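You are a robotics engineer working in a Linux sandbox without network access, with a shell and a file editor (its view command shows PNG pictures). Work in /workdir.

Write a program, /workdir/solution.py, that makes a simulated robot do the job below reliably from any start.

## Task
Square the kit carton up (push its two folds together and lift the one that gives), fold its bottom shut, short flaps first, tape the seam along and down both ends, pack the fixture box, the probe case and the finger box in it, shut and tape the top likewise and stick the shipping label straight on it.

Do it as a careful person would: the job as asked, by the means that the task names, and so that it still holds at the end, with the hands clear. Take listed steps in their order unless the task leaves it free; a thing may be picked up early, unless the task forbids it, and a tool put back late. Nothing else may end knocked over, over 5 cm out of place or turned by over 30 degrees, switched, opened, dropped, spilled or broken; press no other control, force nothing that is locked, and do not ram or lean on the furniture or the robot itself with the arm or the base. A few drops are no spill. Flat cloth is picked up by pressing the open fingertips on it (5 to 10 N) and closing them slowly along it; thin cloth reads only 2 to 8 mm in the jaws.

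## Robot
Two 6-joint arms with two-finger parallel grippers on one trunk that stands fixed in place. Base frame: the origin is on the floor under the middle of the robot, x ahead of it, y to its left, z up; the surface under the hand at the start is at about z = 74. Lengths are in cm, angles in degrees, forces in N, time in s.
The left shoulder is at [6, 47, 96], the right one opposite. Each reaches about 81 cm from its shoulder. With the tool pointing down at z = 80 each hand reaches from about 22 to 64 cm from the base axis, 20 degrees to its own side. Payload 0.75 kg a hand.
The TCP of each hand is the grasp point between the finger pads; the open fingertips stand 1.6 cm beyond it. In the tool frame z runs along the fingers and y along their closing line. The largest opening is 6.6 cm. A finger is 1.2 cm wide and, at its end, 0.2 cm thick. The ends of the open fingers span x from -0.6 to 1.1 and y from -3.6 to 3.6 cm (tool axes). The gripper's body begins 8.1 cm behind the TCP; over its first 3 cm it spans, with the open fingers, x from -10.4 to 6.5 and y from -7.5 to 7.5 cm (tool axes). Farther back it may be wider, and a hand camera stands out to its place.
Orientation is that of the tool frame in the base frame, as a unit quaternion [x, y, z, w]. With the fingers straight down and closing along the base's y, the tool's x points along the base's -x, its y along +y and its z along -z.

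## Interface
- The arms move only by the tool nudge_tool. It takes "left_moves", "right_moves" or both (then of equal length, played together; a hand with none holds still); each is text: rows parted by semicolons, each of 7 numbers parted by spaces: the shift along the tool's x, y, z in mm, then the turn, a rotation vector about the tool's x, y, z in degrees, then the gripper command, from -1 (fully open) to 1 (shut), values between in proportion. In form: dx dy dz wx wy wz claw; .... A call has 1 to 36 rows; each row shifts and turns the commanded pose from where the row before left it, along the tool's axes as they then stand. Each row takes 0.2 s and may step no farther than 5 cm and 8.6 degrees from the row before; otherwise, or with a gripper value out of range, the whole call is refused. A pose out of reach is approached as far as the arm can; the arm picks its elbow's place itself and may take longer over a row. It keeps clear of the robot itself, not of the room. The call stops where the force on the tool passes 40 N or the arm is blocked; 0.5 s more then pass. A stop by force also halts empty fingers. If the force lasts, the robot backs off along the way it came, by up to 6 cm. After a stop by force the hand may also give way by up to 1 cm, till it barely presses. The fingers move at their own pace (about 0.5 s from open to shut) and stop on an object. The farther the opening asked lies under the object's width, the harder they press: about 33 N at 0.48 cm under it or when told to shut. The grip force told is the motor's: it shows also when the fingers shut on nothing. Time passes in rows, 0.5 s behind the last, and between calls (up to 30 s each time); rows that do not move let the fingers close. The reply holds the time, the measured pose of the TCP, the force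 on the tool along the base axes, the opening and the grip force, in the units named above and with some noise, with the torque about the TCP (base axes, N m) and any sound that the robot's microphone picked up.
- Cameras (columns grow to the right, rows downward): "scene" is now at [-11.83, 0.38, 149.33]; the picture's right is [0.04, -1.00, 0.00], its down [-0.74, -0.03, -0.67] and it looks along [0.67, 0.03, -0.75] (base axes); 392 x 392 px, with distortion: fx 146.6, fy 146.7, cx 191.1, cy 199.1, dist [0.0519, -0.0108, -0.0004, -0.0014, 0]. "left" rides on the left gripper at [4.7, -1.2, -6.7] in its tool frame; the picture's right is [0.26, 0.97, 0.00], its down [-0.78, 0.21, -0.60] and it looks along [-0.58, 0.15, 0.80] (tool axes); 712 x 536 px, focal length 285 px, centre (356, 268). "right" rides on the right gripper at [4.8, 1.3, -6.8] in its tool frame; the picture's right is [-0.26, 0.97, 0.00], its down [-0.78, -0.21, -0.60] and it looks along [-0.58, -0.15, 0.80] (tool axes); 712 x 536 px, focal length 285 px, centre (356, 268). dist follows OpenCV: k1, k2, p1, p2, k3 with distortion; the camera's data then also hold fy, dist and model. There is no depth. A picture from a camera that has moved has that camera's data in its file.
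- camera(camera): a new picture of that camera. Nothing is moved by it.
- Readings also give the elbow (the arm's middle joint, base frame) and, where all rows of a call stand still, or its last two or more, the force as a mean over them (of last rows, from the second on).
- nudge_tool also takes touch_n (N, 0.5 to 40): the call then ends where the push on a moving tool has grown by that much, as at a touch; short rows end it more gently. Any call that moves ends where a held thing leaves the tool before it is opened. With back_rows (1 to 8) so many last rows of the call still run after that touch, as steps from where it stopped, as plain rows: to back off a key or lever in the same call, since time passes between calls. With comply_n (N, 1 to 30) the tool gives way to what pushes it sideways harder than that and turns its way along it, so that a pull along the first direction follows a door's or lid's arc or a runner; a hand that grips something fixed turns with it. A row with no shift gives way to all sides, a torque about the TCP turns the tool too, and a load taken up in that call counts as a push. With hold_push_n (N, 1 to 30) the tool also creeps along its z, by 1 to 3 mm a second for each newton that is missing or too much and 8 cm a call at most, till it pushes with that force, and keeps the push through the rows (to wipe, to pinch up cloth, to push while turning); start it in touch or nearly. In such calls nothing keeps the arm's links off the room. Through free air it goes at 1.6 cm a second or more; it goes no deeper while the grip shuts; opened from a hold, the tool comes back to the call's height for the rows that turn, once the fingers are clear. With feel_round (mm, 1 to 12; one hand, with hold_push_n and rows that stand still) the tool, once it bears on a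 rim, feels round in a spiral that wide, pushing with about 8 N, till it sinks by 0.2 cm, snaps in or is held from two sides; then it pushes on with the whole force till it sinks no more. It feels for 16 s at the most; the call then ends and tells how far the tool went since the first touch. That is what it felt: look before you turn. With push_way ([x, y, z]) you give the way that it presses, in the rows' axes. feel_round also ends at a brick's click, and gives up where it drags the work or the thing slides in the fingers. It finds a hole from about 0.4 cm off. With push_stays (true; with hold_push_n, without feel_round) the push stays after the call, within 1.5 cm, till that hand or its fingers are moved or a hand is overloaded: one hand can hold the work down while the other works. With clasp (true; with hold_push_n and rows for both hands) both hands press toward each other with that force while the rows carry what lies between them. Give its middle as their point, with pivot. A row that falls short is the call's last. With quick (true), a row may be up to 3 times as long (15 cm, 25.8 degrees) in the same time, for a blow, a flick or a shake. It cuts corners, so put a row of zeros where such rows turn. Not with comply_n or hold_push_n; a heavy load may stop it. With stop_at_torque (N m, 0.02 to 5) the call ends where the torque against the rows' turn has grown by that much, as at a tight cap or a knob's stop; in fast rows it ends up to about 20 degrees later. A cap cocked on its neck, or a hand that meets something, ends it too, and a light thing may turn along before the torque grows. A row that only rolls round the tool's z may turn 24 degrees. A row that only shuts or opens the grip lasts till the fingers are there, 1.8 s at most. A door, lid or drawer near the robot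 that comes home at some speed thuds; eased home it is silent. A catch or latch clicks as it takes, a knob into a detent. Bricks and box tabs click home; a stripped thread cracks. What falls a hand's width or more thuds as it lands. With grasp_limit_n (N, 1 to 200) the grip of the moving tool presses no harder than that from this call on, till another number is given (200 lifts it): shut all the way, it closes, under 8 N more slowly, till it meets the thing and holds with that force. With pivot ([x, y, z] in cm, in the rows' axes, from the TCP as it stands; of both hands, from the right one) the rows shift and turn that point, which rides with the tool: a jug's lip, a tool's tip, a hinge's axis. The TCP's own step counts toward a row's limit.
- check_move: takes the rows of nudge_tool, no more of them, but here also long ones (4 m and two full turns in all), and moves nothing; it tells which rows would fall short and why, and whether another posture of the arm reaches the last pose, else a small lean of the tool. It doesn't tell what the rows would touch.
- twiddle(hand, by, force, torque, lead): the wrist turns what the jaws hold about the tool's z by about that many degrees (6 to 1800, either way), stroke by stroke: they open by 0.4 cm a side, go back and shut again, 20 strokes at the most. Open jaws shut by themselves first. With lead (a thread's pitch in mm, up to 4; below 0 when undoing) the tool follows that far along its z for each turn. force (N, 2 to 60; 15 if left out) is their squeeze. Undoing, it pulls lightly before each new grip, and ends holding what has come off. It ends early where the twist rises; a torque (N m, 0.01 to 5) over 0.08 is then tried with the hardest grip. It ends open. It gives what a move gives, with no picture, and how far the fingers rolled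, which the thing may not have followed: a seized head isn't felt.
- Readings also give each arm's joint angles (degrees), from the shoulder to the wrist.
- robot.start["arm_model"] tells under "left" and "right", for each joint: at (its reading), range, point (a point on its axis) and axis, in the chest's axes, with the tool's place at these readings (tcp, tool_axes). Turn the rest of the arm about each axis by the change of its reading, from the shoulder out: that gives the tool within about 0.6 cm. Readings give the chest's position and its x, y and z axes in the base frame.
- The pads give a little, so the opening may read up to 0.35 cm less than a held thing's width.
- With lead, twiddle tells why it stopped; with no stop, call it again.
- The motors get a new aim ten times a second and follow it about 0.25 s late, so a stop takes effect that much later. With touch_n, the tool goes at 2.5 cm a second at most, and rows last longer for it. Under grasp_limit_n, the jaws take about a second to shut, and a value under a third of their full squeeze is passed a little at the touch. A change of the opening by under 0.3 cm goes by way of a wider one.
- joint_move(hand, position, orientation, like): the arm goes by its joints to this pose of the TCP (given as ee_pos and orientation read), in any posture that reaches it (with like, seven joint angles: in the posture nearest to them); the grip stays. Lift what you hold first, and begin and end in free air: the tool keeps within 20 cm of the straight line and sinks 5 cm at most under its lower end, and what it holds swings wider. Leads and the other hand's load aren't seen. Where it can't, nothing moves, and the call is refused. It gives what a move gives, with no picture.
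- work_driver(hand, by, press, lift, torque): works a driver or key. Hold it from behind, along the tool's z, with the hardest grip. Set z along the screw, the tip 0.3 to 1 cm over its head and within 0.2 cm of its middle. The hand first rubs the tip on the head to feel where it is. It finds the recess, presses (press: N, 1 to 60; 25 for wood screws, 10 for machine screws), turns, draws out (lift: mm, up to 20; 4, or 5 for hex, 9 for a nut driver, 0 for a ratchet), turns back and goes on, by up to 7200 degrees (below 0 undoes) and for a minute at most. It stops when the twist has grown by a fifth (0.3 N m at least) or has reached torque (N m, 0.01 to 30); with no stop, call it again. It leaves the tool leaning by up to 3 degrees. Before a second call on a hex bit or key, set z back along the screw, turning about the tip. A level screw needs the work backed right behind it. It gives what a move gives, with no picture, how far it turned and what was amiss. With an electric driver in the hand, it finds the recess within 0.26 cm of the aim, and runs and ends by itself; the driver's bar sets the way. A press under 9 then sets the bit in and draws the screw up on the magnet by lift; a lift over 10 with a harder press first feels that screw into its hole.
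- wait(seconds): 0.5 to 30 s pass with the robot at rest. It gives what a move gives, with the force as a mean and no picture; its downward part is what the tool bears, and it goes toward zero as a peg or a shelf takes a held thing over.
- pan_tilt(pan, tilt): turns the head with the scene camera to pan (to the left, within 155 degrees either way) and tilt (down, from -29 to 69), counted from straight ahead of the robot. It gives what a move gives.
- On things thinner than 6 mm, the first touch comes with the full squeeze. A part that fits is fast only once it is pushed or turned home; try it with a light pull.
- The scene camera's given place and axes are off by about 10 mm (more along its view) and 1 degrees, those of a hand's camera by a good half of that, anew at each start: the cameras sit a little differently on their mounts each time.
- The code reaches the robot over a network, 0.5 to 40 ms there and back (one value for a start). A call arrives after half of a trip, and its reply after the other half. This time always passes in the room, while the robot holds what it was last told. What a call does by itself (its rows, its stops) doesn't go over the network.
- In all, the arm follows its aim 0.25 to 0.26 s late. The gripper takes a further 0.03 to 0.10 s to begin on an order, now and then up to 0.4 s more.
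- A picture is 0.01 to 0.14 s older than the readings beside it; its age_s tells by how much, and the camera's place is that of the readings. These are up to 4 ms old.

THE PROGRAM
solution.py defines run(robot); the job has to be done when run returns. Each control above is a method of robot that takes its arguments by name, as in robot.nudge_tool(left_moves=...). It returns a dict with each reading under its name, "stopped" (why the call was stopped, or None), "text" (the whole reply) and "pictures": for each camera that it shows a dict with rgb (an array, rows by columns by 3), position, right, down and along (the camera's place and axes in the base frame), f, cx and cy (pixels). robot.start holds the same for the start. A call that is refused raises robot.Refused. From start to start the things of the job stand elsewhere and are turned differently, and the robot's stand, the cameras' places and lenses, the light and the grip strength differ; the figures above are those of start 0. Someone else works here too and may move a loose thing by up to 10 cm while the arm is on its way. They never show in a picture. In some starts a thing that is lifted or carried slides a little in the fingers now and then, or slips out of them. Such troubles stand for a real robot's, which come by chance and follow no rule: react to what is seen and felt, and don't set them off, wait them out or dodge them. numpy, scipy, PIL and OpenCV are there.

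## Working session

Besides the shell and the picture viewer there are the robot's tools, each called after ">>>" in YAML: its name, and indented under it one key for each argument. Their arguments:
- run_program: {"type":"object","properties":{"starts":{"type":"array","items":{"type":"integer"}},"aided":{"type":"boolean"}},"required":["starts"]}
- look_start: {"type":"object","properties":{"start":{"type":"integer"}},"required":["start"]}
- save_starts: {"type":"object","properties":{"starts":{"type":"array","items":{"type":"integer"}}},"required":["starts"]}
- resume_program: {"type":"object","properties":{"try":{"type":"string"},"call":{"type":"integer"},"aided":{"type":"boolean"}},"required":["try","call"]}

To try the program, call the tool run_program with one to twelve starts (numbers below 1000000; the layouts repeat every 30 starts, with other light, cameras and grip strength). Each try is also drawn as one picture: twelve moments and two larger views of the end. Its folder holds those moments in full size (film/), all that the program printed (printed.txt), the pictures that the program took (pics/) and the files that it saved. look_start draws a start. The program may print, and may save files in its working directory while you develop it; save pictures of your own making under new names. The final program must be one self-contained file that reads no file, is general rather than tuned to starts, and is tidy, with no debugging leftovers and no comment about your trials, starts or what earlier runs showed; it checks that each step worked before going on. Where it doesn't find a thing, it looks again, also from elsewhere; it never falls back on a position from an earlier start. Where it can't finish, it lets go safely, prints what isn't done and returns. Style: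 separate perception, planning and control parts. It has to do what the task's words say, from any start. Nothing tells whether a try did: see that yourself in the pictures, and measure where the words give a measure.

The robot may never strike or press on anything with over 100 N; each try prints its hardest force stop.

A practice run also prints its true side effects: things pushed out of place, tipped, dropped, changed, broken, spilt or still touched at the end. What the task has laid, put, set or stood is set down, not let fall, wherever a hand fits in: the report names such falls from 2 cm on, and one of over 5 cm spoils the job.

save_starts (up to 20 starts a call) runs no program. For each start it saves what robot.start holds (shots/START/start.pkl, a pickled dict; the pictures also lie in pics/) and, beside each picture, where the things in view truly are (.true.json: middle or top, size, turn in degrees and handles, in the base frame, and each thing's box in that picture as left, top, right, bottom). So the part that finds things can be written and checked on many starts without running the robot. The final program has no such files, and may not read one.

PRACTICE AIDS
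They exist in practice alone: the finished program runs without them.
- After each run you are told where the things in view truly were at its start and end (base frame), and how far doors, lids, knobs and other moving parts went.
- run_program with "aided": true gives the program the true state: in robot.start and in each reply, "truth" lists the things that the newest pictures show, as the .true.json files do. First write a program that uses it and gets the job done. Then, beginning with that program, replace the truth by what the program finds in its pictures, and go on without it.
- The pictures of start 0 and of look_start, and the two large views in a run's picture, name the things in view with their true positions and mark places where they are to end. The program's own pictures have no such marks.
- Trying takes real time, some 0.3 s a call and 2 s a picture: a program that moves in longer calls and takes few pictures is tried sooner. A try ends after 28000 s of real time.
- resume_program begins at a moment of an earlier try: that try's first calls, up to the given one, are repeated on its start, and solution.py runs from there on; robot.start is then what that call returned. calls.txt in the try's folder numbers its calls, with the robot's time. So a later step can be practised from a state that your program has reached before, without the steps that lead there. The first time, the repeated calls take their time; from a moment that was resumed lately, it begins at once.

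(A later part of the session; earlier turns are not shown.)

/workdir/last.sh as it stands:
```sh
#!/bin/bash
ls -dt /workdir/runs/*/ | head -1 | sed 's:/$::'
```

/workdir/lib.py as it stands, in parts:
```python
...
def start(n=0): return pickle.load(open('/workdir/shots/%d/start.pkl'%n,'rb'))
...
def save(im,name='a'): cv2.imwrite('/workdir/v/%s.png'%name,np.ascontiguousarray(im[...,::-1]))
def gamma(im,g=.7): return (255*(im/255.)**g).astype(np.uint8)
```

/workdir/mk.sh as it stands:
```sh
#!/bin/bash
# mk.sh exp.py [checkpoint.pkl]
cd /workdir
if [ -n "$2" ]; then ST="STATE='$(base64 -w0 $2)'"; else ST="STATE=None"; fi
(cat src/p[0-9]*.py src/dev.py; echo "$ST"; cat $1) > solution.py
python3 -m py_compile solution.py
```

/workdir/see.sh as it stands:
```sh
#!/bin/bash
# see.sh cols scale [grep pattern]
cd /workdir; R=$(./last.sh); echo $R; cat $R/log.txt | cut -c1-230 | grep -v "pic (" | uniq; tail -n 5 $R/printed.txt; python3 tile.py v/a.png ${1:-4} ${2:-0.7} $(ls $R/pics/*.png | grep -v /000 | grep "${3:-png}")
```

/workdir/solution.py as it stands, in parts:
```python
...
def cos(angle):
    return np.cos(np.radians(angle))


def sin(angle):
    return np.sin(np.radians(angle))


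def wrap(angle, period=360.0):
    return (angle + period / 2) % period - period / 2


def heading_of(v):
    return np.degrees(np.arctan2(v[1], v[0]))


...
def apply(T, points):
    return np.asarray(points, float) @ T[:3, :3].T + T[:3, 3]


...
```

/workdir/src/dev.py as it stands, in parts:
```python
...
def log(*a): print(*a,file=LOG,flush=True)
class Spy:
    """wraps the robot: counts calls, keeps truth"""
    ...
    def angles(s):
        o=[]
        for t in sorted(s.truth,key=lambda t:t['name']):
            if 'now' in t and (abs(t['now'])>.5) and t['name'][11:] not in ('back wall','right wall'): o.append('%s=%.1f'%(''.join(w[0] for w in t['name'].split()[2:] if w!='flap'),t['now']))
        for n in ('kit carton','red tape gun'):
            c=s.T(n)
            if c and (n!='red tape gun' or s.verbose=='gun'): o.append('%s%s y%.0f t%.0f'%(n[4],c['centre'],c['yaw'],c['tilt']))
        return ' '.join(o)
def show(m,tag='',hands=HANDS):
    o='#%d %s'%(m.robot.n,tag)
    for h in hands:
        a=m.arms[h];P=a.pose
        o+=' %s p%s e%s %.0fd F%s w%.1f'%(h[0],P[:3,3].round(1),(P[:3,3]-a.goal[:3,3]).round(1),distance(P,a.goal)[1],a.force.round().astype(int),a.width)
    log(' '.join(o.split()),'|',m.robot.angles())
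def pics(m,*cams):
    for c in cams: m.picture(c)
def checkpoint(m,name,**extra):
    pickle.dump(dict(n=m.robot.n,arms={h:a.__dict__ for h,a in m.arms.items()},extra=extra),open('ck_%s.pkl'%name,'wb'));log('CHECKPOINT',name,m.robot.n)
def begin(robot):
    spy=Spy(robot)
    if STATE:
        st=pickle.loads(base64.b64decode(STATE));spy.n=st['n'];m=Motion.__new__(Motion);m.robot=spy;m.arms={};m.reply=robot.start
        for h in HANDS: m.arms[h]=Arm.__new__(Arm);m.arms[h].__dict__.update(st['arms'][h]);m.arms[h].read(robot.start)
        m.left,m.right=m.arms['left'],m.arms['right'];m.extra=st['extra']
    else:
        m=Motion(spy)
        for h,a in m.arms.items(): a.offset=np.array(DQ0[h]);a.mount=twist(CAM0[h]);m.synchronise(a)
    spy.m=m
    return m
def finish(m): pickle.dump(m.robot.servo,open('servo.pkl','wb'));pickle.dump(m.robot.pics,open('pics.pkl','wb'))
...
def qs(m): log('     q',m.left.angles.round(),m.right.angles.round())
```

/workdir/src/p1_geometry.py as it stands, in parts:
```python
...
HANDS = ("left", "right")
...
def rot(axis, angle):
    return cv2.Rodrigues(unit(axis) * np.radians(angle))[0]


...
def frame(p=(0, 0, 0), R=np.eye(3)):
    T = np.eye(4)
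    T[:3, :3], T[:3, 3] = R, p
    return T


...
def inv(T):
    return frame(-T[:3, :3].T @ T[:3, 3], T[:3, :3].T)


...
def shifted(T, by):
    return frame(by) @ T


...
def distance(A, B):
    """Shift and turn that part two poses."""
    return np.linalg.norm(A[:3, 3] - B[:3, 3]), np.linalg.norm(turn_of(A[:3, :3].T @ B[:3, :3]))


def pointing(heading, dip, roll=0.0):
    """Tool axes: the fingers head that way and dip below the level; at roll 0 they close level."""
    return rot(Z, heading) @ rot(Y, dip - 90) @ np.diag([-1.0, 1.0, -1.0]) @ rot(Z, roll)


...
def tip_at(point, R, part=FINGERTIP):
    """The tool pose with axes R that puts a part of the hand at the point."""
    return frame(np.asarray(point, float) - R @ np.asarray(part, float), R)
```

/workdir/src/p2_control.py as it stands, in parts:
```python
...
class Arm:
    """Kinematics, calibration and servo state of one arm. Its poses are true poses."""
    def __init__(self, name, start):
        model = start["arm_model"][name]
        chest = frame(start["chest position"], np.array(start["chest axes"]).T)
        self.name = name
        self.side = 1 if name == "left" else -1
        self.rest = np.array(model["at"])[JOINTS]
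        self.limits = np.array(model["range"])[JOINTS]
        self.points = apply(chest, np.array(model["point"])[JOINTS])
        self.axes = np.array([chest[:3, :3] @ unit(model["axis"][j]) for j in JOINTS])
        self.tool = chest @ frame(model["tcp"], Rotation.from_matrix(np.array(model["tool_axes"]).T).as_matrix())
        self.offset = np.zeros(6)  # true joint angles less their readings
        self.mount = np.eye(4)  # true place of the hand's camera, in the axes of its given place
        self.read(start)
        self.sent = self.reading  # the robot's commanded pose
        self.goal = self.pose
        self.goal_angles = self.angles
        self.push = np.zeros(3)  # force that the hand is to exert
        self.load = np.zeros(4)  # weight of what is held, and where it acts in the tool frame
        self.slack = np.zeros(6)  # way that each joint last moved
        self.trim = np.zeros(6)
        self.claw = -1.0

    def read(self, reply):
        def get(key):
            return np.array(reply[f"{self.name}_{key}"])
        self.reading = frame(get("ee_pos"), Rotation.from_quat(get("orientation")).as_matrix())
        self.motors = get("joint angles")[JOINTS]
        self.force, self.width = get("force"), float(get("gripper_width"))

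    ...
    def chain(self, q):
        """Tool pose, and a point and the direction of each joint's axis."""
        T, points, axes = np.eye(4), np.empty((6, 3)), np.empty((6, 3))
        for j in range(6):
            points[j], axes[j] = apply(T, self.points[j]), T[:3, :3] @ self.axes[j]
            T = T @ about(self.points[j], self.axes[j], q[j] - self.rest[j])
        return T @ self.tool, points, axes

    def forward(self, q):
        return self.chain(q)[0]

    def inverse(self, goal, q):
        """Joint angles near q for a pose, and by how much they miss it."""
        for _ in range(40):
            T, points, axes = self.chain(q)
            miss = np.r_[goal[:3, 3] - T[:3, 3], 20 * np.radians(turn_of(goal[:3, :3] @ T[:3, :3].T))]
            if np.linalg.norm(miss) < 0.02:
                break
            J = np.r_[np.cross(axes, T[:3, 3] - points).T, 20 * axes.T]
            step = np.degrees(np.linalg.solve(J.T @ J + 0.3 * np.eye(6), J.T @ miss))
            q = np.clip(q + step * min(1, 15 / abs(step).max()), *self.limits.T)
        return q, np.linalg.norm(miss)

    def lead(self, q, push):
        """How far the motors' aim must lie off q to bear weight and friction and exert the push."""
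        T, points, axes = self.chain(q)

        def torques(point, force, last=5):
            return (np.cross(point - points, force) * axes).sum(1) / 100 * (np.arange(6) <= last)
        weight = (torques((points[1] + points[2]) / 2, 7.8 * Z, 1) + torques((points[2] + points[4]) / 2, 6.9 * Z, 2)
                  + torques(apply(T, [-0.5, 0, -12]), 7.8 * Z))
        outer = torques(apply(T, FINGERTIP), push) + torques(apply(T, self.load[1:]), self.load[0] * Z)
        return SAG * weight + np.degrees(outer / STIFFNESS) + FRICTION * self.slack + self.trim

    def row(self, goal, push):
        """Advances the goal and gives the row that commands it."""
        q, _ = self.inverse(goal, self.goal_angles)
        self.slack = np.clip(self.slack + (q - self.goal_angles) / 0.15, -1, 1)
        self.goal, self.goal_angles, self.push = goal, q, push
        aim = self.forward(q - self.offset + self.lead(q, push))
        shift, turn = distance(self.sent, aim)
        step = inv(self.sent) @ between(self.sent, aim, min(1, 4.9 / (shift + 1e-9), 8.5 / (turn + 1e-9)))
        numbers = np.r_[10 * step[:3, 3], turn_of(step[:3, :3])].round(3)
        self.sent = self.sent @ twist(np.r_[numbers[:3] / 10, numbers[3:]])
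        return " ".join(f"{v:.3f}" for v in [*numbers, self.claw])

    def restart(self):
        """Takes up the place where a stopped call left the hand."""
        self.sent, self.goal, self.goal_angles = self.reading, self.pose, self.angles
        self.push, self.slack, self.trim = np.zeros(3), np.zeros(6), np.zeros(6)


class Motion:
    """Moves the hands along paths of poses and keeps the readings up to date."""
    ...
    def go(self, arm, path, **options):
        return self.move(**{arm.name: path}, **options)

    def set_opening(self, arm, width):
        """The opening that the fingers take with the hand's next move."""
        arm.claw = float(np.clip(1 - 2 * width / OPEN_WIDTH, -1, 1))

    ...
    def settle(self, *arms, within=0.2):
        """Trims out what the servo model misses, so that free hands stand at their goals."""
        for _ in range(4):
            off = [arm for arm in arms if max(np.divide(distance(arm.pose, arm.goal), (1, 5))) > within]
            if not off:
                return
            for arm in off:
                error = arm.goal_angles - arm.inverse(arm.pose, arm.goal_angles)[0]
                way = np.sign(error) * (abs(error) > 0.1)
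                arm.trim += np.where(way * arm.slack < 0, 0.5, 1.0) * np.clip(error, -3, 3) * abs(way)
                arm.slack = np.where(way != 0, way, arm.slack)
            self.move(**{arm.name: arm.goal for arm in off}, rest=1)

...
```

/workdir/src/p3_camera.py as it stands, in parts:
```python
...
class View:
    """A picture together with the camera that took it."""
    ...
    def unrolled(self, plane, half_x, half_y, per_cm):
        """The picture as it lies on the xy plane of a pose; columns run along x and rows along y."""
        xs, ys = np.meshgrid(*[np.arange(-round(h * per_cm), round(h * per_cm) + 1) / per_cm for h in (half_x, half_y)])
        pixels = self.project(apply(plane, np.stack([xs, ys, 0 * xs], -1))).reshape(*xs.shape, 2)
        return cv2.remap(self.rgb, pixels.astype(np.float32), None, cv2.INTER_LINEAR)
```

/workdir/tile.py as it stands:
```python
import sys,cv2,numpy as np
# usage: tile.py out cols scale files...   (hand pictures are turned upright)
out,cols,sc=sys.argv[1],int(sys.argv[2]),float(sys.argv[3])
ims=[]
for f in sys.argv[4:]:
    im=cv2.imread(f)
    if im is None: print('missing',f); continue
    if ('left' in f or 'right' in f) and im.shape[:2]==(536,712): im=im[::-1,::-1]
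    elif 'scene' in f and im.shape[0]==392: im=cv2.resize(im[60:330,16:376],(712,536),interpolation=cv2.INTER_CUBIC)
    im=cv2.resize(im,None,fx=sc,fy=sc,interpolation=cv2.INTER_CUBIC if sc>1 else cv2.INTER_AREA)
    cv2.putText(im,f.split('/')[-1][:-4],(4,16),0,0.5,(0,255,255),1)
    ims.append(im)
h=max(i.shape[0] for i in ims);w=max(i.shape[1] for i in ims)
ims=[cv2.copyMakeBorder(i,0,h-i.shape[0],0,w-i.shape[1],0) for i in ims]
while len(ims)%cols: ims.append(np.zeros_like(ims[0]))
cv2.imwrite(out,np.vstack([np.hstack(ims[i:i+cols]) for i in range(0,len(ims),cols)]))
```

View /workdir/v/a.png

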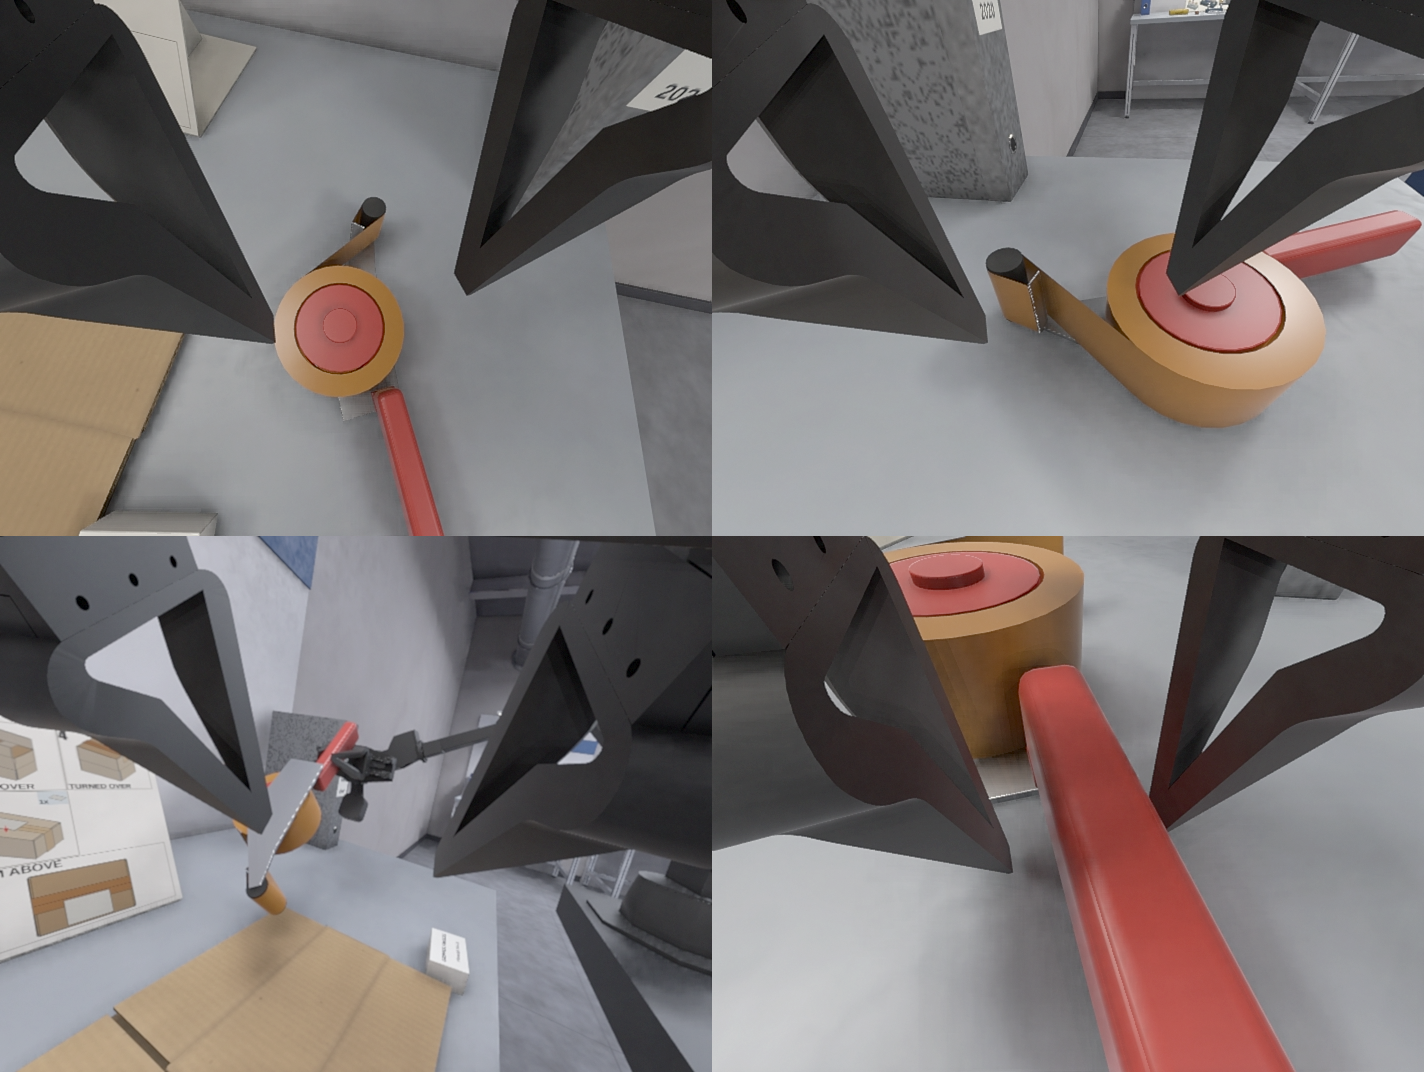

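```bash
cd /workdir; python3 tile.py v/a.png 4 0.45 runs/003_start0/pics/0{02,04,06,09,12,15,18}_right.png runs/003_start0/pics/0{21,23}_left.png
```

```text
(no output)
```

View /workdir/v/a.png

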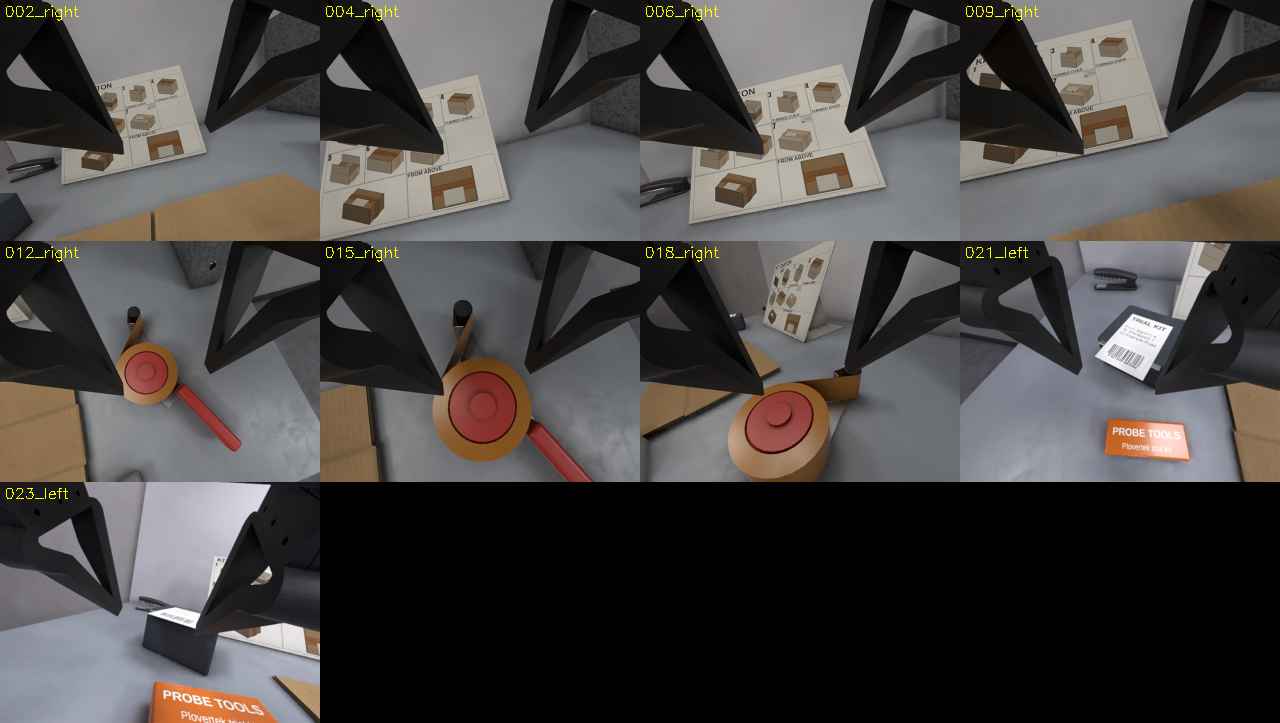

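```bash
cd /workdir; python3 - <<'E'
exec(open('lib.py').read())
st=start(0)
print(st.keys())
for h in HANDS:
    a=Arm(h,st);print(h,a.limits.T,a.rest)
    T,p,ax=a.chain(np.zeros(6));print(p,ax,T,sep='\n')
    print(distance(a.forward(a.motors),a.reading))
import json
for n in range(30):
    d=json.load(open(f'shots/{n}/pics/000_scene.true.json'));d={t['name']:t for t in (d if isinstance(d,list) else d['things'])}
    print(n,' | '.join('%s %4.0f %4.0f %4.0f'%(k.split()[-2][:3],*d[k]['centre'][:2],d[k]['yaw']) if k in d else k[:3]+' -' for k in ('kit carton','fixture box','probe case','finger box','label feeder','red tape gun')))
E
```

```text
dict_keys(['stopped', 'text', 't', 'left_ee_pos', 'left_orientation', 'left_force', 'left_torque', 'left_gripper_width', 'left_grasp_force', 'left_joint angles', 'left_elbow', 'right_ee_pos', 'right_orientation', 'right_force', 'right_torque', 'right_gripper_width', 'right_grasp_force', 'right_joint angles', 'right_elbow', 'chest position', 'chest axes', 'head pan, tilt', 'pictures', 'arm_model'])
left [[-175. -104.    2. -175. -105. -175.]
 [ 175.   70.  178.  175.  126.  175.]] [35.4   6.08 98.85  0.   76.32 35.24]
[[  5.97  47.    91.2 ]
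 [  5.97  47.    96.  ]
 [ 11.93  47.   126.  ]
 [ 11.92  47.   146.  ]
 [ 11.93  47.01 156.  ]
 [ 11.93  47.   166.47]]
[[ 0.  0. -1.]
 [ 0.  1.  0.]
 [ 0.  1. -0.]
 [-0. -0. -1.]
 [ 0.  1.  0.]
 [ 0. -0. -1.]]
[[  1.     0.    -0.    11.92]
 [ -0.     1.     0.    47.  ]
 [  0.    -0.     1.   175.97]
 [  0.     0.     0.     1.  ]]
(np.float64(0.07473193956190609), np.float64(0.07345837931658172))
right [[-175. -104.    2. -175. -105. -175.]
 [ 175.   70.  178.  175.  126.  175.]] [53.34 23.82 73.41  0.01 84.13 53.1 ]
[[  5.97 -47.    91.19]
 [  5.97 -47.    96.  ]
 [ 11.93 -47.   126.  ]
 [ 11.93 -47.   146.  ]
 [ 11.93 -46.99 156.  ]
 [ 11.93 -46.99 166.47]]
[[ 0.  0.  1.]
 [-0.  1.  0.]
 [-0.  1.  0.]
 [ 0.  0.  1.]
 [-0.  1. -0.]
 [ 0.  0.  1.]]
[[  1.    -0.    -0.    11.93]
 [  0.     1.     0.   -46.99]
 [  0.    -0.     1.   175.98]
 [  0.     0.     0.     1.  ]]
(np.float64(0.01694993713351701), np.float64(0.13594943647820906))
0 kit   48    4  -90 | fix   38   27 -162 | pro   49   28  -80 | fin   36  -30  -81 | lab   63   31 -107 | tap   52  -42   26
1 kit   43    4  -90 | fix   30   26   98 | pro   64   19  -93 | fin   36  -32 -115 | lab   53   30  -88 | red -
2 kit   44    5  -90 | fix   34   25  -97 | pro   43   36  -76 | fin   31  -31  -71 | lab   58   30 -106 | tap   51  -38   33
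3 kit   48    4  -90 | fix   37   36  -64 | pro   51   31   86 | fin   36  -34  -88 | lab   64   25 -125 | red -
4 kit   48    4  -90 | fix   36   29  -59 | pro   53   31 -175 | fin   36  -32  -88 | lab   67   29  -95 | tap   54  -39   34
5 kit   48    4  -90 | fix   46   30   93 | pro   35   27 -150 | fin   40  -30  -97 | lab   60   32  -79 | red -
6 kit   48   -2  -90 | fix   37   32   82 | pro   49   26 -110 | fin   36  -42  -61 | lab   62   27  -79 | red -
7 kit   50    1 -107 | fix   37   24   35 | pro   49   35  172 | fin   38  -31  -65 | lab   68   29  -69 | red -
8 kit   48    4  -90 | fix   36   26 -101 | pro   47   32  -60 | fin   35  -34 -106 | lab   61   25 -114 | red -
9 kit   43    8  -90 | fix   34   31   97 | pro   47   25 -162 | fin   32  -30  -98 | lab   58   39  -90 | red -
10 kit   40    7  -91 | fix   36   29  106 | pro   33   42 -151 | fin   32  -30  -83 | lab   62   30  -99 | red -
11 kit   39    8  -91 | fix   31   37  -55 | pro   44   29  118 | fin   34  -34  -83 | lab   63   26 -114 | red -
12 kit   48   -2  -90 | fix   39   33   90 | pro   48   25  -85 | fin   40  -42  -85 | lab   66   27  -68 | red -
13 kit   46    7  -90 | fix   35   31   90 | pro   47   33    7 | fin   47  -32  -67 | lab   63   26 -114 | red -
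14 kit   38    4  -90 | fix   35   25 -106 | pro   37   39   66 | fin   28  -32  -82 | lab   56   27 -117 | tap   48  -37    9
15 kit   48    8  -90 | fix   39   32  -56 | pro   49   29  -89 | fin   35  -33  -97 | lab   68   27  -62 | red -
16 kit   43    4  -90 | fix   36   40  173 | pro   41   27  -47 | fin   30  -32  -86 | lab   60   28  -61 | red -
17 kit   50    3  -96 | fix   42   39  -72 | pro   46   26  -51 | fin   40  -34  -52 | lab   66   24 -113 | red -
18 kit   43    4  -90 | fix   31   27 -106 | pro   45   30   15 | fin   39  -32  -58 | lab   63   26 -109 | tap   50  -44    2
19 kit   48    4  -90 | fix   37   40 -134 | pro   44   26   88 | fin   42  -31  -95 | lab   61   30  -55 | red -
20 kit   43    8  -90 | fix   33   29   71 | pro   37   41 -171 | fin   30  -30  -81 | lab   61   33  -56 | tap   51  -34   28
21 kit   48    4  -90 | fix   38   35 -116 | pro   50   28  -76 | fin   35  -32  -86 | lab   64   31  -59 | red -
22 kit   48    4  -90 | fix   38   34  -69 | pro   51   23  -11 | fin   37  -34  -65 | lab   67   26 -107 | tap   49  -39   -2
23 kit   48    4  -90 | fix   36   26   68 | pro   52   35   67 | fin   34  -37  -86 | lab   65   26  -83 | tap   59  -32   12
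24 kit   43    8  -90 | fix   30   32  148 | pro   43   33  119 | fin   31  -30  -89 | lab   61   27 -109 | tap   54  -33   14
25 kit   38    4  -90 | fix   28   34  169 | pro   36   25  174 | fin   24  -30  -84 | lab   55   29 -120 | tap   43  -34   18
26 kit   43    8  -90 | fix   34   30   59 | pro   49   29  -79 | fin   32  -30  -75 | lab   66   31  -62 | red -
27 kit   43    8  -90 | fix   32   40  -88 | pro   44   34  -82 | fin   28  -38  -84 | lab   56   36 -105 | red -
28 kit   48    4  -90 | fix   39   27   40 | pro   44   41 -156 | fin   37  -38  -63 | lab   62   30  -73 | red -
29 kit   43    8  -90 | fix   32   45  145 | pro   47   31  -69 | fin   31  -33  -84 | lab   62   31 -111 | red -
```

```bash
cd /workdir; python3 - <<'E'
import json,glob
for n in range(30):
    D={}
    for f in glob.glob(f'shots/{n}/pics/*.true.json'):
        d=json.load(open(f));D.update({t['name']:t for t in (d if isinstance(d,list) else d['things'])})
    print(n,[(k,t['centre'][:2],t['yaw'],t['size']) for k,t in D.items() if not k.startswith(('kit','fix','probe','finger','label','shipp'))])
E
python3 - <<'E'
exec(open('/workdir/lib.py').read())
ims=[]
for n in range(30):
    v=View(start(n)['pictures']['scene']);im=v.unrolled(frame([55,0,74],rot(Z,-90)),75,42,1.7)[::-1]
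    im=gamma(im).copy();cv2.putText(im,str(n),(2,12),0,.45,(255,255,0),1);ims.append(im)
save(np.vstack([np.hstack(ims[i:i+5]) for i in range(0,30,5)]))
E
```

```text
0 [('red tape gun', [51.6, -42.4], 26.0, [30.7, 12.5, 5.8])]
1 []
2 [('red tape gun', [50.8, -38.3], 33.0, [30.7, 12.5, 5.8])]
3 []
4 [('red tape gun', [53.8, -38.7], 34.0, [30.7, 12.5, 5.8])]
5 []
6 []
7 []
8 []
9 []
10 []
11 []
12 []
13 [('leaflet', [76.7, -5.6], -93.0, [42.0, 19.3, 26.5])]
14 [('red tape gun', [48.5, -36.8], 9.0, [30.7, 12.5, 5.8])]
15 [('leaflet', [75.5, -4.4], -87.0, [42.0, 19.3, 26.5])]
16 []
17 []
18 [('red tape gun', [49.9, -43.8], 2.0, [30.7, 12.5, 5.8])]
19 []
20 [('red tape gun', [51.0, -33.9], 28.0, [30.7, 12.5, 5.8])]
21 []
22 [('red tape gun', [49.0, -39.1], -2.0, [30.7, 12.5, 5.8])]
23 [('red tape gun', [58.9, -32.2], 12.0, [30.7, 12.5, 5.8])]
24 [('red tape gun', [54.2, -32.8], 14.0, [30.7, 12.5, 5.8])]
25 [('red tape gun', [42.8, -33.9], 18.0, [30.7, 12.5, 5.8])]
26 []
27 []
28 []
29 [('leaflet', [76.6, -4.8], -81.0, [42.0, 19.3, 26.5])]
```

View /workdir/v/a.png

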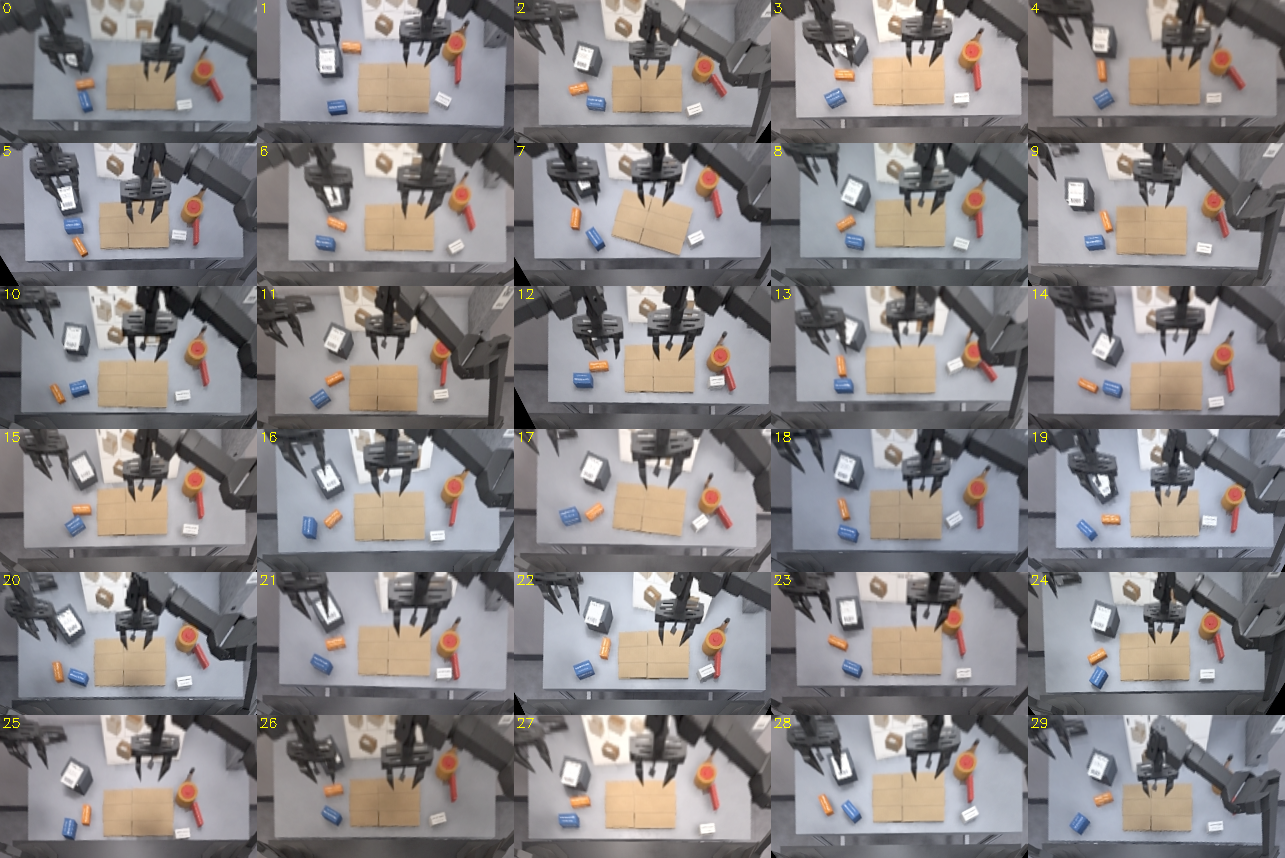

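```bash
cd /workdir; python3 - <<'E'
import re
s=open('src/p2_control.py').read()
a=s.index('    def inverse(self, goal, q):');b=s.index('    def lead(self')
s=s[:a]+'''    def postures(self, goal):
        """The two sets of joint angles, with the wrist bent either way, that bring the tool nearest to a pose."""
        wrist = goal[:3, 3] - self.hand_length * goal[:3, 2] - self.shoulder
        swing, span = heading_of(wrist), np.linalg.norm(wrist)
        upper, fore = np.linalg.norm(self.upper_arm), self.forearm
        elbow = np.degrees(np.arccos(np.clip((span ** 2 - upper ** 2 - fore ** 2) / (2 * upper * fore), -1, 1)))
        lean = np.degrees(np.arccos(wrist[2] / span)) - heading_of([upper + fore * cos(elbow), fore * sin(elbow)])
        crook = heading_of(self.upper_arm[[2, 0]])
        R = (rot(Z, swing) @ rot(Y, lean + elbow)).T @ goal[:3, :3]
        roll, bend = heading_of(R[:, 2]), np.degrees(np.arccos(np.clip(R[2, 2], -1, 1)))
        spin = heading_of((rot(Y, -bend) @ rot(Z, -roll) @ R)[:, 0])
        way = -self.side
        return [wrap(np.array([way * swing, lean - crook, elbow + crook, way * roll + flip, bend * sign, way * spin + flip]))
                for flip, sign in ((0, 1), (180, -1))]

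    def inverse(self, goal, q):
        """The joint angles for a pose that lie nearest to q."""
        return min((q + wrap(other - q) for other in self.postures(goal)), key=lambda other: abs(other - q).sum())

    def margin(self, q):
        """Degrees to the nearest joint limit, stretched elbow or straight wrist."""
        return min(*(q - self.limits[:, 0]), *(self.limits[:, 1] - q), q[2] - 15, abs(q[4]))

'''+s[b:]
s=s.replace('''        self.offset = np.zeros(6)  # true''','''        upright, joints, _ = self.chain(np.zeros(6))
        self.shoulder, self.upper_arm = joints[1], joints[2] - joints[1]
        self.forearm, self.hand_length = joints[4, 2] - joints[2, 2], upright[2, 3] - joints[4, 2]
        self.offset = np.zeros(6)  # true''')
s=s.replace("q, _ = self.inverse(goal, self.goal_angles)","q = self.inverse(goal, self.goal_angles)").replace("arm.inverse(arm.pose, arm.goal_angles)[0]","arm.inverse(arm.pose, arm.goal_angles)")
s=s.replace('''    def restart(self):''','''    def swing_to(self, goal, start=None):
        """A path to a pose that runs straight in the joints' angles."""
        start = self.goal_angles if start is None else start
        end = min(self.postures(goal), key=lambda q: abs(q - start).sum() + 1000 * (q[4] * start[4] < 0))
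        count = int(abs(end - start).max() / 2) + 1
        path = [self.forward(start + (end - start) * k / count) for k in range(count + 1)]
        kept = path[:1]
        for pose, after in zip(path[1:], path[2:]):
            if max(np.divide(distance(kept[-1], after), (3, 6))) > 1:
                kept.append(pose)
        return kept[1:] + [goal]

    def restart(self):''')
open('src/p2_control.py','w').write(s)
d=open('src/dev.py').read()
d=d.replace("m.arms[h]=Arm.__new__(Arm);","m.arms[h]=Arm(h,ARM_START);").replace("def begin(robot):\n    spy=Spy(robot)","def begin(robot):\n    spy=Spy(robot);ARM_START=dict(robot.start,arm_model=ARM_MODEL)")
import pickle
st=pickle.load(open('shots/0/start.pkl','rb'))
d+="ARM_MODEL=%r\n"%st['arm_model']
d+='''
def hand_points(width=6.6):
    P=[]
    for s in (-1,1):
        for z,x0,x1,t in ((1.6,-.6,.6,.2),(-1,-1.5,1.4,.9),(-3.5,-2.4,2.1,1.6),(-6,-3.3,2.8,2.3),(-8,-3,3,2.3)):
            P+=[[x,s*(width/2+y),z] for x in (x0,x1) for y in (0,t)]
    box=lambda xs,ys,zs:[[x,y,z] for x in xs for y in ys for z in zs]
    P+=box((-3,3),(-7.5,-3.7,0,3.7,7.5),(-11,-8))+box((-10.4,-6),(-2.2,2.2),(-13.5,-9))+box((4,6.5),(-1.5,1.5),(-9.5,-7))+box((-3,3),(-3,3),(-14,-17,-20,-23))
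    return np.array(P,float)
def arm_points(a,q,width=6.6):
    T,p,_=a.chain(q);L=np.array([p[i]+(p[j]-p[i])*s for i,j in ((1,2),(2,4)) for s in np.linspace(0,1,11)])
    return np.r_[apply(T,hand_points(width)),L],np.r_[np.zeros(len(hand_points())),np.full(len(L),3.5)]
def audit(m,trace):
    """trace: list of (qL,wL,qR,wR) per row"""
    o=[];tr=trace
    for k,a in enumerate((m.left,m.right)):
        Q=np.array([t[2*k] for t in tr])
        if abs(Q-Q[0]).max()<1e-6: continue
        mg=[a.margin(q) for q in Q];i=int(np.argmin(mg));st=abs(np.diff(Q,axis=0)).max()
        if mg[i]<12 or st>16: o.append('%s margin %.0f at %s step %.0f'%(a.name,mg[i],Q[i].round(),st))
        z=min((arm_points(a,t[2*k],t[2*k+1])[0][20*2:,2]).min() for t in tr)
        if z<75: o.append('%s body z %.1f'%(a.name,z))
    dm=99
    for t in tr:
        (P,r),(Q,s)=arm_points(m.left,t[0],t[1]),arm_points(m.right,t[2],t[3]);dm=min(dm,(np.linalg.norm(P[:,None]-Q,axis=2)-r[:,None]-s).min())
    if dm<4: o.append('arms %.1f apart'%dm)
    if o: log('   AUDIT #%d'%(m.robot.n+1),'; '.join(o))
_row=Arm.row
def _rowspy(a,goal,push):
    if not hasattr(a,'tr') or not a.tr: a.tr=[a.goal_angles]
    r=_row(a,goal,push);a.tr.append(a.goal_angles);return r
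Arm.row=_rowspy
_call=Motion.call
def _callspy(m,control,**k):
    if control=='nudge_tool':
        T=[getattr(a,'tr',None) or [a.goal_angles] for a in (m.left,m.right)];w=[(1-a.claw)*3.3 for a in (m.left,m.right)]
        audit(m,[(T[0][min(i,len(T[0])-1)],w[0],T[1][min(i,len(T[1])-1)],w[1]) for i in range(max(map(len,T)))])
        m.left.tr=m.right.tr=None
    return _call(m,control,**k)
Motion.call=_callspy
def gun_axes(tau,t=Y):
    x=-cos(tau)*t-sin(tau)*Z;y=-sin(tau)*t+cos(tau)*Z
    return np.array([x,y,np.cross(x,y)]).T
ROLLER=np.array([13.9,-5.1,0])
'''
open('src/dev.py','w').write(d)
E
cat > dry.py <<'E'
# dry run of solution.py with an ideal robot (start given), prints log
import sys,os,pickle,json,glob,numpy as np
n=int(sys.argv[1]) if len(sys.argv)>1 else 0
os.makedirs('/tmp/dry',exist_ok=True);os.chdir('/tmp/dry')
g={};exec(compile(open('/workdir/solution.py').read(),'solution.py','exec'),g)
st=pickle.load(open('/workdir/shots/%d/start.pkl'%n,'rb'));D={}
for f in glob.glob('/workdir/shots/%d/pics/*.true.json'%n):
    d=json.load(open(f));D.update({t['name']:t for t in (d if isinstance(d,list) else d['things'])})
st['truth']=list(D.values())
M=[]
class Fake:
    Refused=RuntimeError;start=st
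    def __getattr__(s,name):
        def f(**k):
            r=dict(st,text='',stopped=None)
            m=sys._getframe(1).f_locals['s'].m
            if m and name!='joint_move':
                for h,a in m.arms.items():
                    q=a.goal_angles-a.offset;T=a.forward(q)
                    r[h+'_ee_pos']=T[:3,3];r[h+'_orientation']=g['Rotation'].from_matrix(T[:3,:3]).as_quat();r[h+'_joint angles']=np.insert(q,2,0);r[h+'_gripper_width']=(1-a.claw)*3.3
            return r
        return f
g['run'](Fake());print(''.join(l.split('|')[0].rstrip()[:170]+'\n' for l in open('log.txt') if l.startswith(('   AUDIT','     q')) or len(sys.argv)>2))
E
python3 - <<'E'
exec(open('/workdir/lib.py').read())
st=start(0);rng=np.random.default_rng(0)
for h in HANDS:
    a=Arm(h,st);e=0
    for _ in range(200):
        q=rng.uniform([-100,-40,30,-170,-100,-170],[100,60,150,170,120,170]);T=a.forward(q)
        if T[0,3]-20*T[0,2]<7 or a.chain(q)[1][4][0]<7 or abs(q[4])<10 or abs(q[0])>85: continue
        e=max(e,abs(a.inverse(T,q)-q).max())
    print(e)
E
```

```text
0.2905373184989344
0.2416680533333988
```

```bash
cd /workdir; cat > src/e7.py <<'E'
def run(robot):
    m=begin(robot);L,R=m.left,m.right;m.robot.verbose='gun'
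    t=m.robot.T('red tape gun');G=frame(t['centre'],rot(Z,t['yaw']))
    grip=frame([-4.3,-1.65,0],pointing(0,75))
    def hand(p,tau): return tip_at(p,gun_axes(tau),ROLLER)@grip
    P=G@grip;m.set_opening(R,4)
    m.go(R,[shifted(P,15*Z),shifted(P,6*Z)]);m.settle(R)
    m.go(R,P,step=1);m.grip(R,0);qs(m)
    R.load=np.r_[3.3,apply(inv(grip),[2,0,0])]
    m.go(R,shifted(P,4*Z),step=.5,rest=1);show(m,'lifted',['right']);pics(m,'right')
    m.go(R,shifted(P,22*Z),step=1.5,turn=3)
    m.go(R,R.swing_to(hand([48,-18,84],80)),step=2,turn=4);show(m,'up',['right']);qs(m)
    m.set_opening(L,3)
    m.go(L,L.swing_to(tip_at([48,12,78],pointing(-90,50))));m.go(L,(tip_at([48,12,74.9],pointing(-90,50)),-10*Z),step=1)
    pics(m,'right','left','scene');show(m,'ready');qs(m)
    checkpoint(m,'t',grip=grip)
    finish(m)
E
./mk.sh src/e7.py && python3 dry.py 0 v
```

```text
   #1 !
   #2 !
   #3 !
   #4 !
   #5 !
     q [35.  7. 98. -1. 79. 35.] [ -2.  28. 114.  16.  26. -41.]
   #6 !
#6 lifted r p[ 48.5 -45.8 80.9] e[ 0. 0. -0.] 0d F[0 0 1] w0.0
   #7 !
   #8 !
   #9 !
   #10 !
#10 up r p[ 48. -18.2 102.5] e[-0. -0. -0.] 0d F[0 0 1] w0.0
     q [35.  7. 98. -1. 79. 35.] [ 53.  12. 111. -96.  53. -70.]
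   #11 !
   #12 !
   #13 !
   #14 !
   #15 !
#15 ready l p[48. 13. 76.1] e[-0. -0. 0.] 0d F[0 1 0] w3.0 r p[ 48. -18.2 102.5] e[-0. -0. -0.] 0d F[0 0 1] w0.0
     q [  27.   46.   89.   59.   42. -108.] [ 53.  12. 111. -96.  53. -70.]
CHECKPOINT t 15
```

>>> run_program:
  starts: [0]
  aided: true

```text
start 0: the program ran to its end; ended at 32 s after 15 calls; force stops 0; side effects: pk carton left is still touched; pk gun is still touched; picture: runs/025_start0/film.png
truly, at the start (base frame, cm): kit carton middle [48.0, 3.5, 74.2], turned -90.0 degrees; fixture box middle [37.5, 27.2, 76.2], turned -162.0 degrees; kit carton inside top [43.5, 3.5, 82.8], turned -90.0 degrees; probe case middle [48.6, 27.9, 75.4], turned -80.0 degrees; finger box middle [35.8, -29.9, 75.7], turned -81.0 degrees; shipping label middle [60.7, 31.7, 81.5], turned -107.0 degrees; kit carton back bottom flap middle [38.6, -13.5, 75.2], turned to 0.0 degrees (shut 90.0, open 0.0); kit carton back wall middle [48.0, -13.5, 75.2], turned to 178.0 degrees (shut 90.0, open 0.0); kit carton front bottom flap middle [38.6, 3.5, 74.2], turned to 0.0 degrees (shut 90.0, open 0.0); kit carton left bottom flap middle [39.0, 7.0, 74.9], turned to 0.0 degrees (shut 90.0, open 0.0); kit carton left wall middle [48.0, 7.0, 74.9], turned to 2.0 degrees (shut 90.0, open 0.0); kit carton back top flap middle [57.4, -13.5, 75.2], turned to 0.0 degrees (shut 90.0, open 0.0); label feeder middle [63.2, 30.9, 77.7], turned -107.0 degrees; kit carton left top flap middle [57.0, 7.0, 74.9], turned to 0.0 degrees (shut 90.0, open 0.0); kit carton front top flap middle [57.4, 3.5, 74.2], turned to 0.0 degrees (shut 90.0, open 0.0); red tape gun middle [51.6, -42.4, 76.9], turned 26.0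 degrees
truly, at the end (base frame, cm): kit carton middle [48.2, 3.3, 74.2], turned -90.0 degrees; fixture box middle [37.5, 27.2, 76.2], turned -162.0 degrees; kit carton inside top [43.8, 3.3, 82.8], turned -90.0 degrees; probe case middle [48.6, 27.9, 75.4], turned -80.0 degrees; finger box middle [35.8, -29.9, 75.7], turned -81.0 degrees; shipping label middle [60.7, 31.7, 81.5], turned -107.0 degrees; kit carton left wall middle [48.2, 6.8, 74.8], turned to 2.0 degrees (shut 90.0, open 0.0); red tape gun middle [48.2, -20.6, 98.5], turned -72.0 degrees; kit carton left bottom flap middle [39.2, 6.8, 74.8], turned to 0.0 degrees (shut 90.0, open 0.0); kit carton left top flap middle [57.2, 6.9, 74.8], turned to 0.0 degrees (shut 90.0, open 0.0); kit carton front bottom flap middle [38.8, 3.3, 74.2], turned to 0.0 degrees (shut 90.0, open 0.0); kit carton front top flap middle [57.6, 3.3, 74.2], turned to 0.0 degrees (shut 90.0, open 0.0); label feeder middle [63.2, 30.9, 77.7], turned -107.0 degrees; kit carton back wall middle [48.2, -13.7, 75.2], turned to 178.0 degrees (shut 90.0, open 0.0); kit carton back bottom flap middle [38.9, -13.7, 75.2], turned to 0.0 degrees (shut 90.0, open 0.0); kit carton back top flap middle [57.6, -13.6, 75.2], turned to 0.0 degrees (shut 90.0, open 0.0)
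truly, parts that move: kit carton back bottom flap turns from 90 (shut) to 0 (open) degrees: 0 at the start, 0 to 0 on the way, 0 at the end; kit carton back wall turns from 90 (shut) to 0 (open) degrees: 178 at the start, 178 to 178 on the way, 178 at the end; kit carton front bottom flap turns from 90 (shut) to 0 (open) degrees: 0 at the start, 0 to 0 on the way, 0 at the end; kit carton left bottom flap turns from 90 (shut) to 0 (open) degrees: 0 at the start, 0 to 0 on the way, 0 at the end; kit carton left wall turns from 90 (shut) to 0 (open) degrees: 2 at the start, 2 to 2 on the way, 2 at the end; kit carton back top flap turns from 90 (shut) to 0 (open) degrees: 0 at the start, 0 to 0 on the way, 0 at the end; kit carton left top flap turns from 90 (shut) to 0 (open) degrees: 0 at the start, 0 to 0 on the way, 0 at the end; kit carton front top flap turns from 90 (shut) to 0 (open) degrees: 0 at the start, 0 to 0 on the way, 0 at the end
```

```bash
cd /workdir; ./see.sh 2 0.9
```

```text
/workdir/runs/025_start0
     q [35.  7. 98. -1. 79. 35.] [ -2.  28. 114.  16.  26. -42.]
#6 lifted r p[ 48.5 -45.8 80.8] e[ 0.1 -0.1 -0.1] 0d F[ 1 0 -10] w2.2 | lw=2.0 c[48.0, 3.5, 74.2] y-90 t0 t[51.8, -42.3, 80.5] y26 t3
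#10 up r p[ 48. -18.3 102.4] e[ 0. -0. -0.1] 0d F[ 0 0 -1] w2.2 | lw=2.0 c[48.0, 3.5, 74.2] y-90 t0 t[48.3, -20.6, 98.6] y-71 t93
     q [35.  7. 98. -1. 79. 35.] [ 53.  13. 111. -96.  53. -70.]
#15 ready l p[48. 13.3 76.4] e[-0. 0.2 0.3] 0d F[-10 7 22] w3.0 r p[ 48. -18.2 102.2] e[-0. 0. -0.3] 1d F[ 0 0 -2] w2.2 | lw=2.0 c[48.2, 3.3, 74.2] y-90 t0 t[48.2, -20.6, 98.5] y-72 t93
     q [  26.   46.   89.   59.   42. -109.] [ 53.  13. 111. -97.  53. -70.]
CHECKPOINT t 15
```

View /workdir/v/a.png

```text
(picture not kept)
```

```bash
cd /workdir; cat > src/e8.py <<'E'
def run(robot):
    m=begin(robot);L,R=m.left,m.right;m.robot.verbose='gun';grip=m.extra['grip']
    def hand(p,tau): return tip_at(p,gun_axes(tau),ROLLER)@grip
    def st(tag):
        t=m.robot.T('red tape gun');g=R.pose@inv(grip)
        log('#%d'%m.robot.n,tag,'roller',apply(g,ROLLER).round(1),'F',R.force,'T',m.reply['right_torque'],'w',R.width,'gun in hand',apply(inv(g),t['centre']).round(1),t['yaw'],t['tilt'],m.robot.T('kit carton')['centre'])
    m.go(R,hand([48,-18,78],70),step=1.5);m.settle(R);st('above')
    m.go(R,(hand([48,-18,76.6],70),-6*Z),step=.4,rest=2);st('down');pics(m,'left')
    for y in (-16,-13,-10,-6):
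        m.go(R,(hand([48,y,76.6],70),-6*Z),step=.5,rest=1);st('y%d'%y)
    pics(m,'left','right','scene')
    checkpoint(m,'u',grip=grip)
    for tau in (90,110,125,140):
        m.go(R,(hand([48,-6,76.6],tau),-3*Z),step=1,turn=3,rest=1);st('tau%d'%tau)
    pics(m,'left')
    m.go(R,hand([48,-4,80],130),step=.5,rest=1);st('lift');pics(m,'left','scene')
    log([t for t in m.robot.truth if not t['name'].startswith(('kit c','fi','pro','lab','ship'))])
    finish(m)
E
./mk.sh src/e8.py runs/025_start0/ck_t.pkl && python3 dry.py 0; tail -n 3 runs/025_start0/calls.txt | cut -c1-150
```

```text
13 32.1 s camera
14 32.2 s camera
15 32.2 s camera
```

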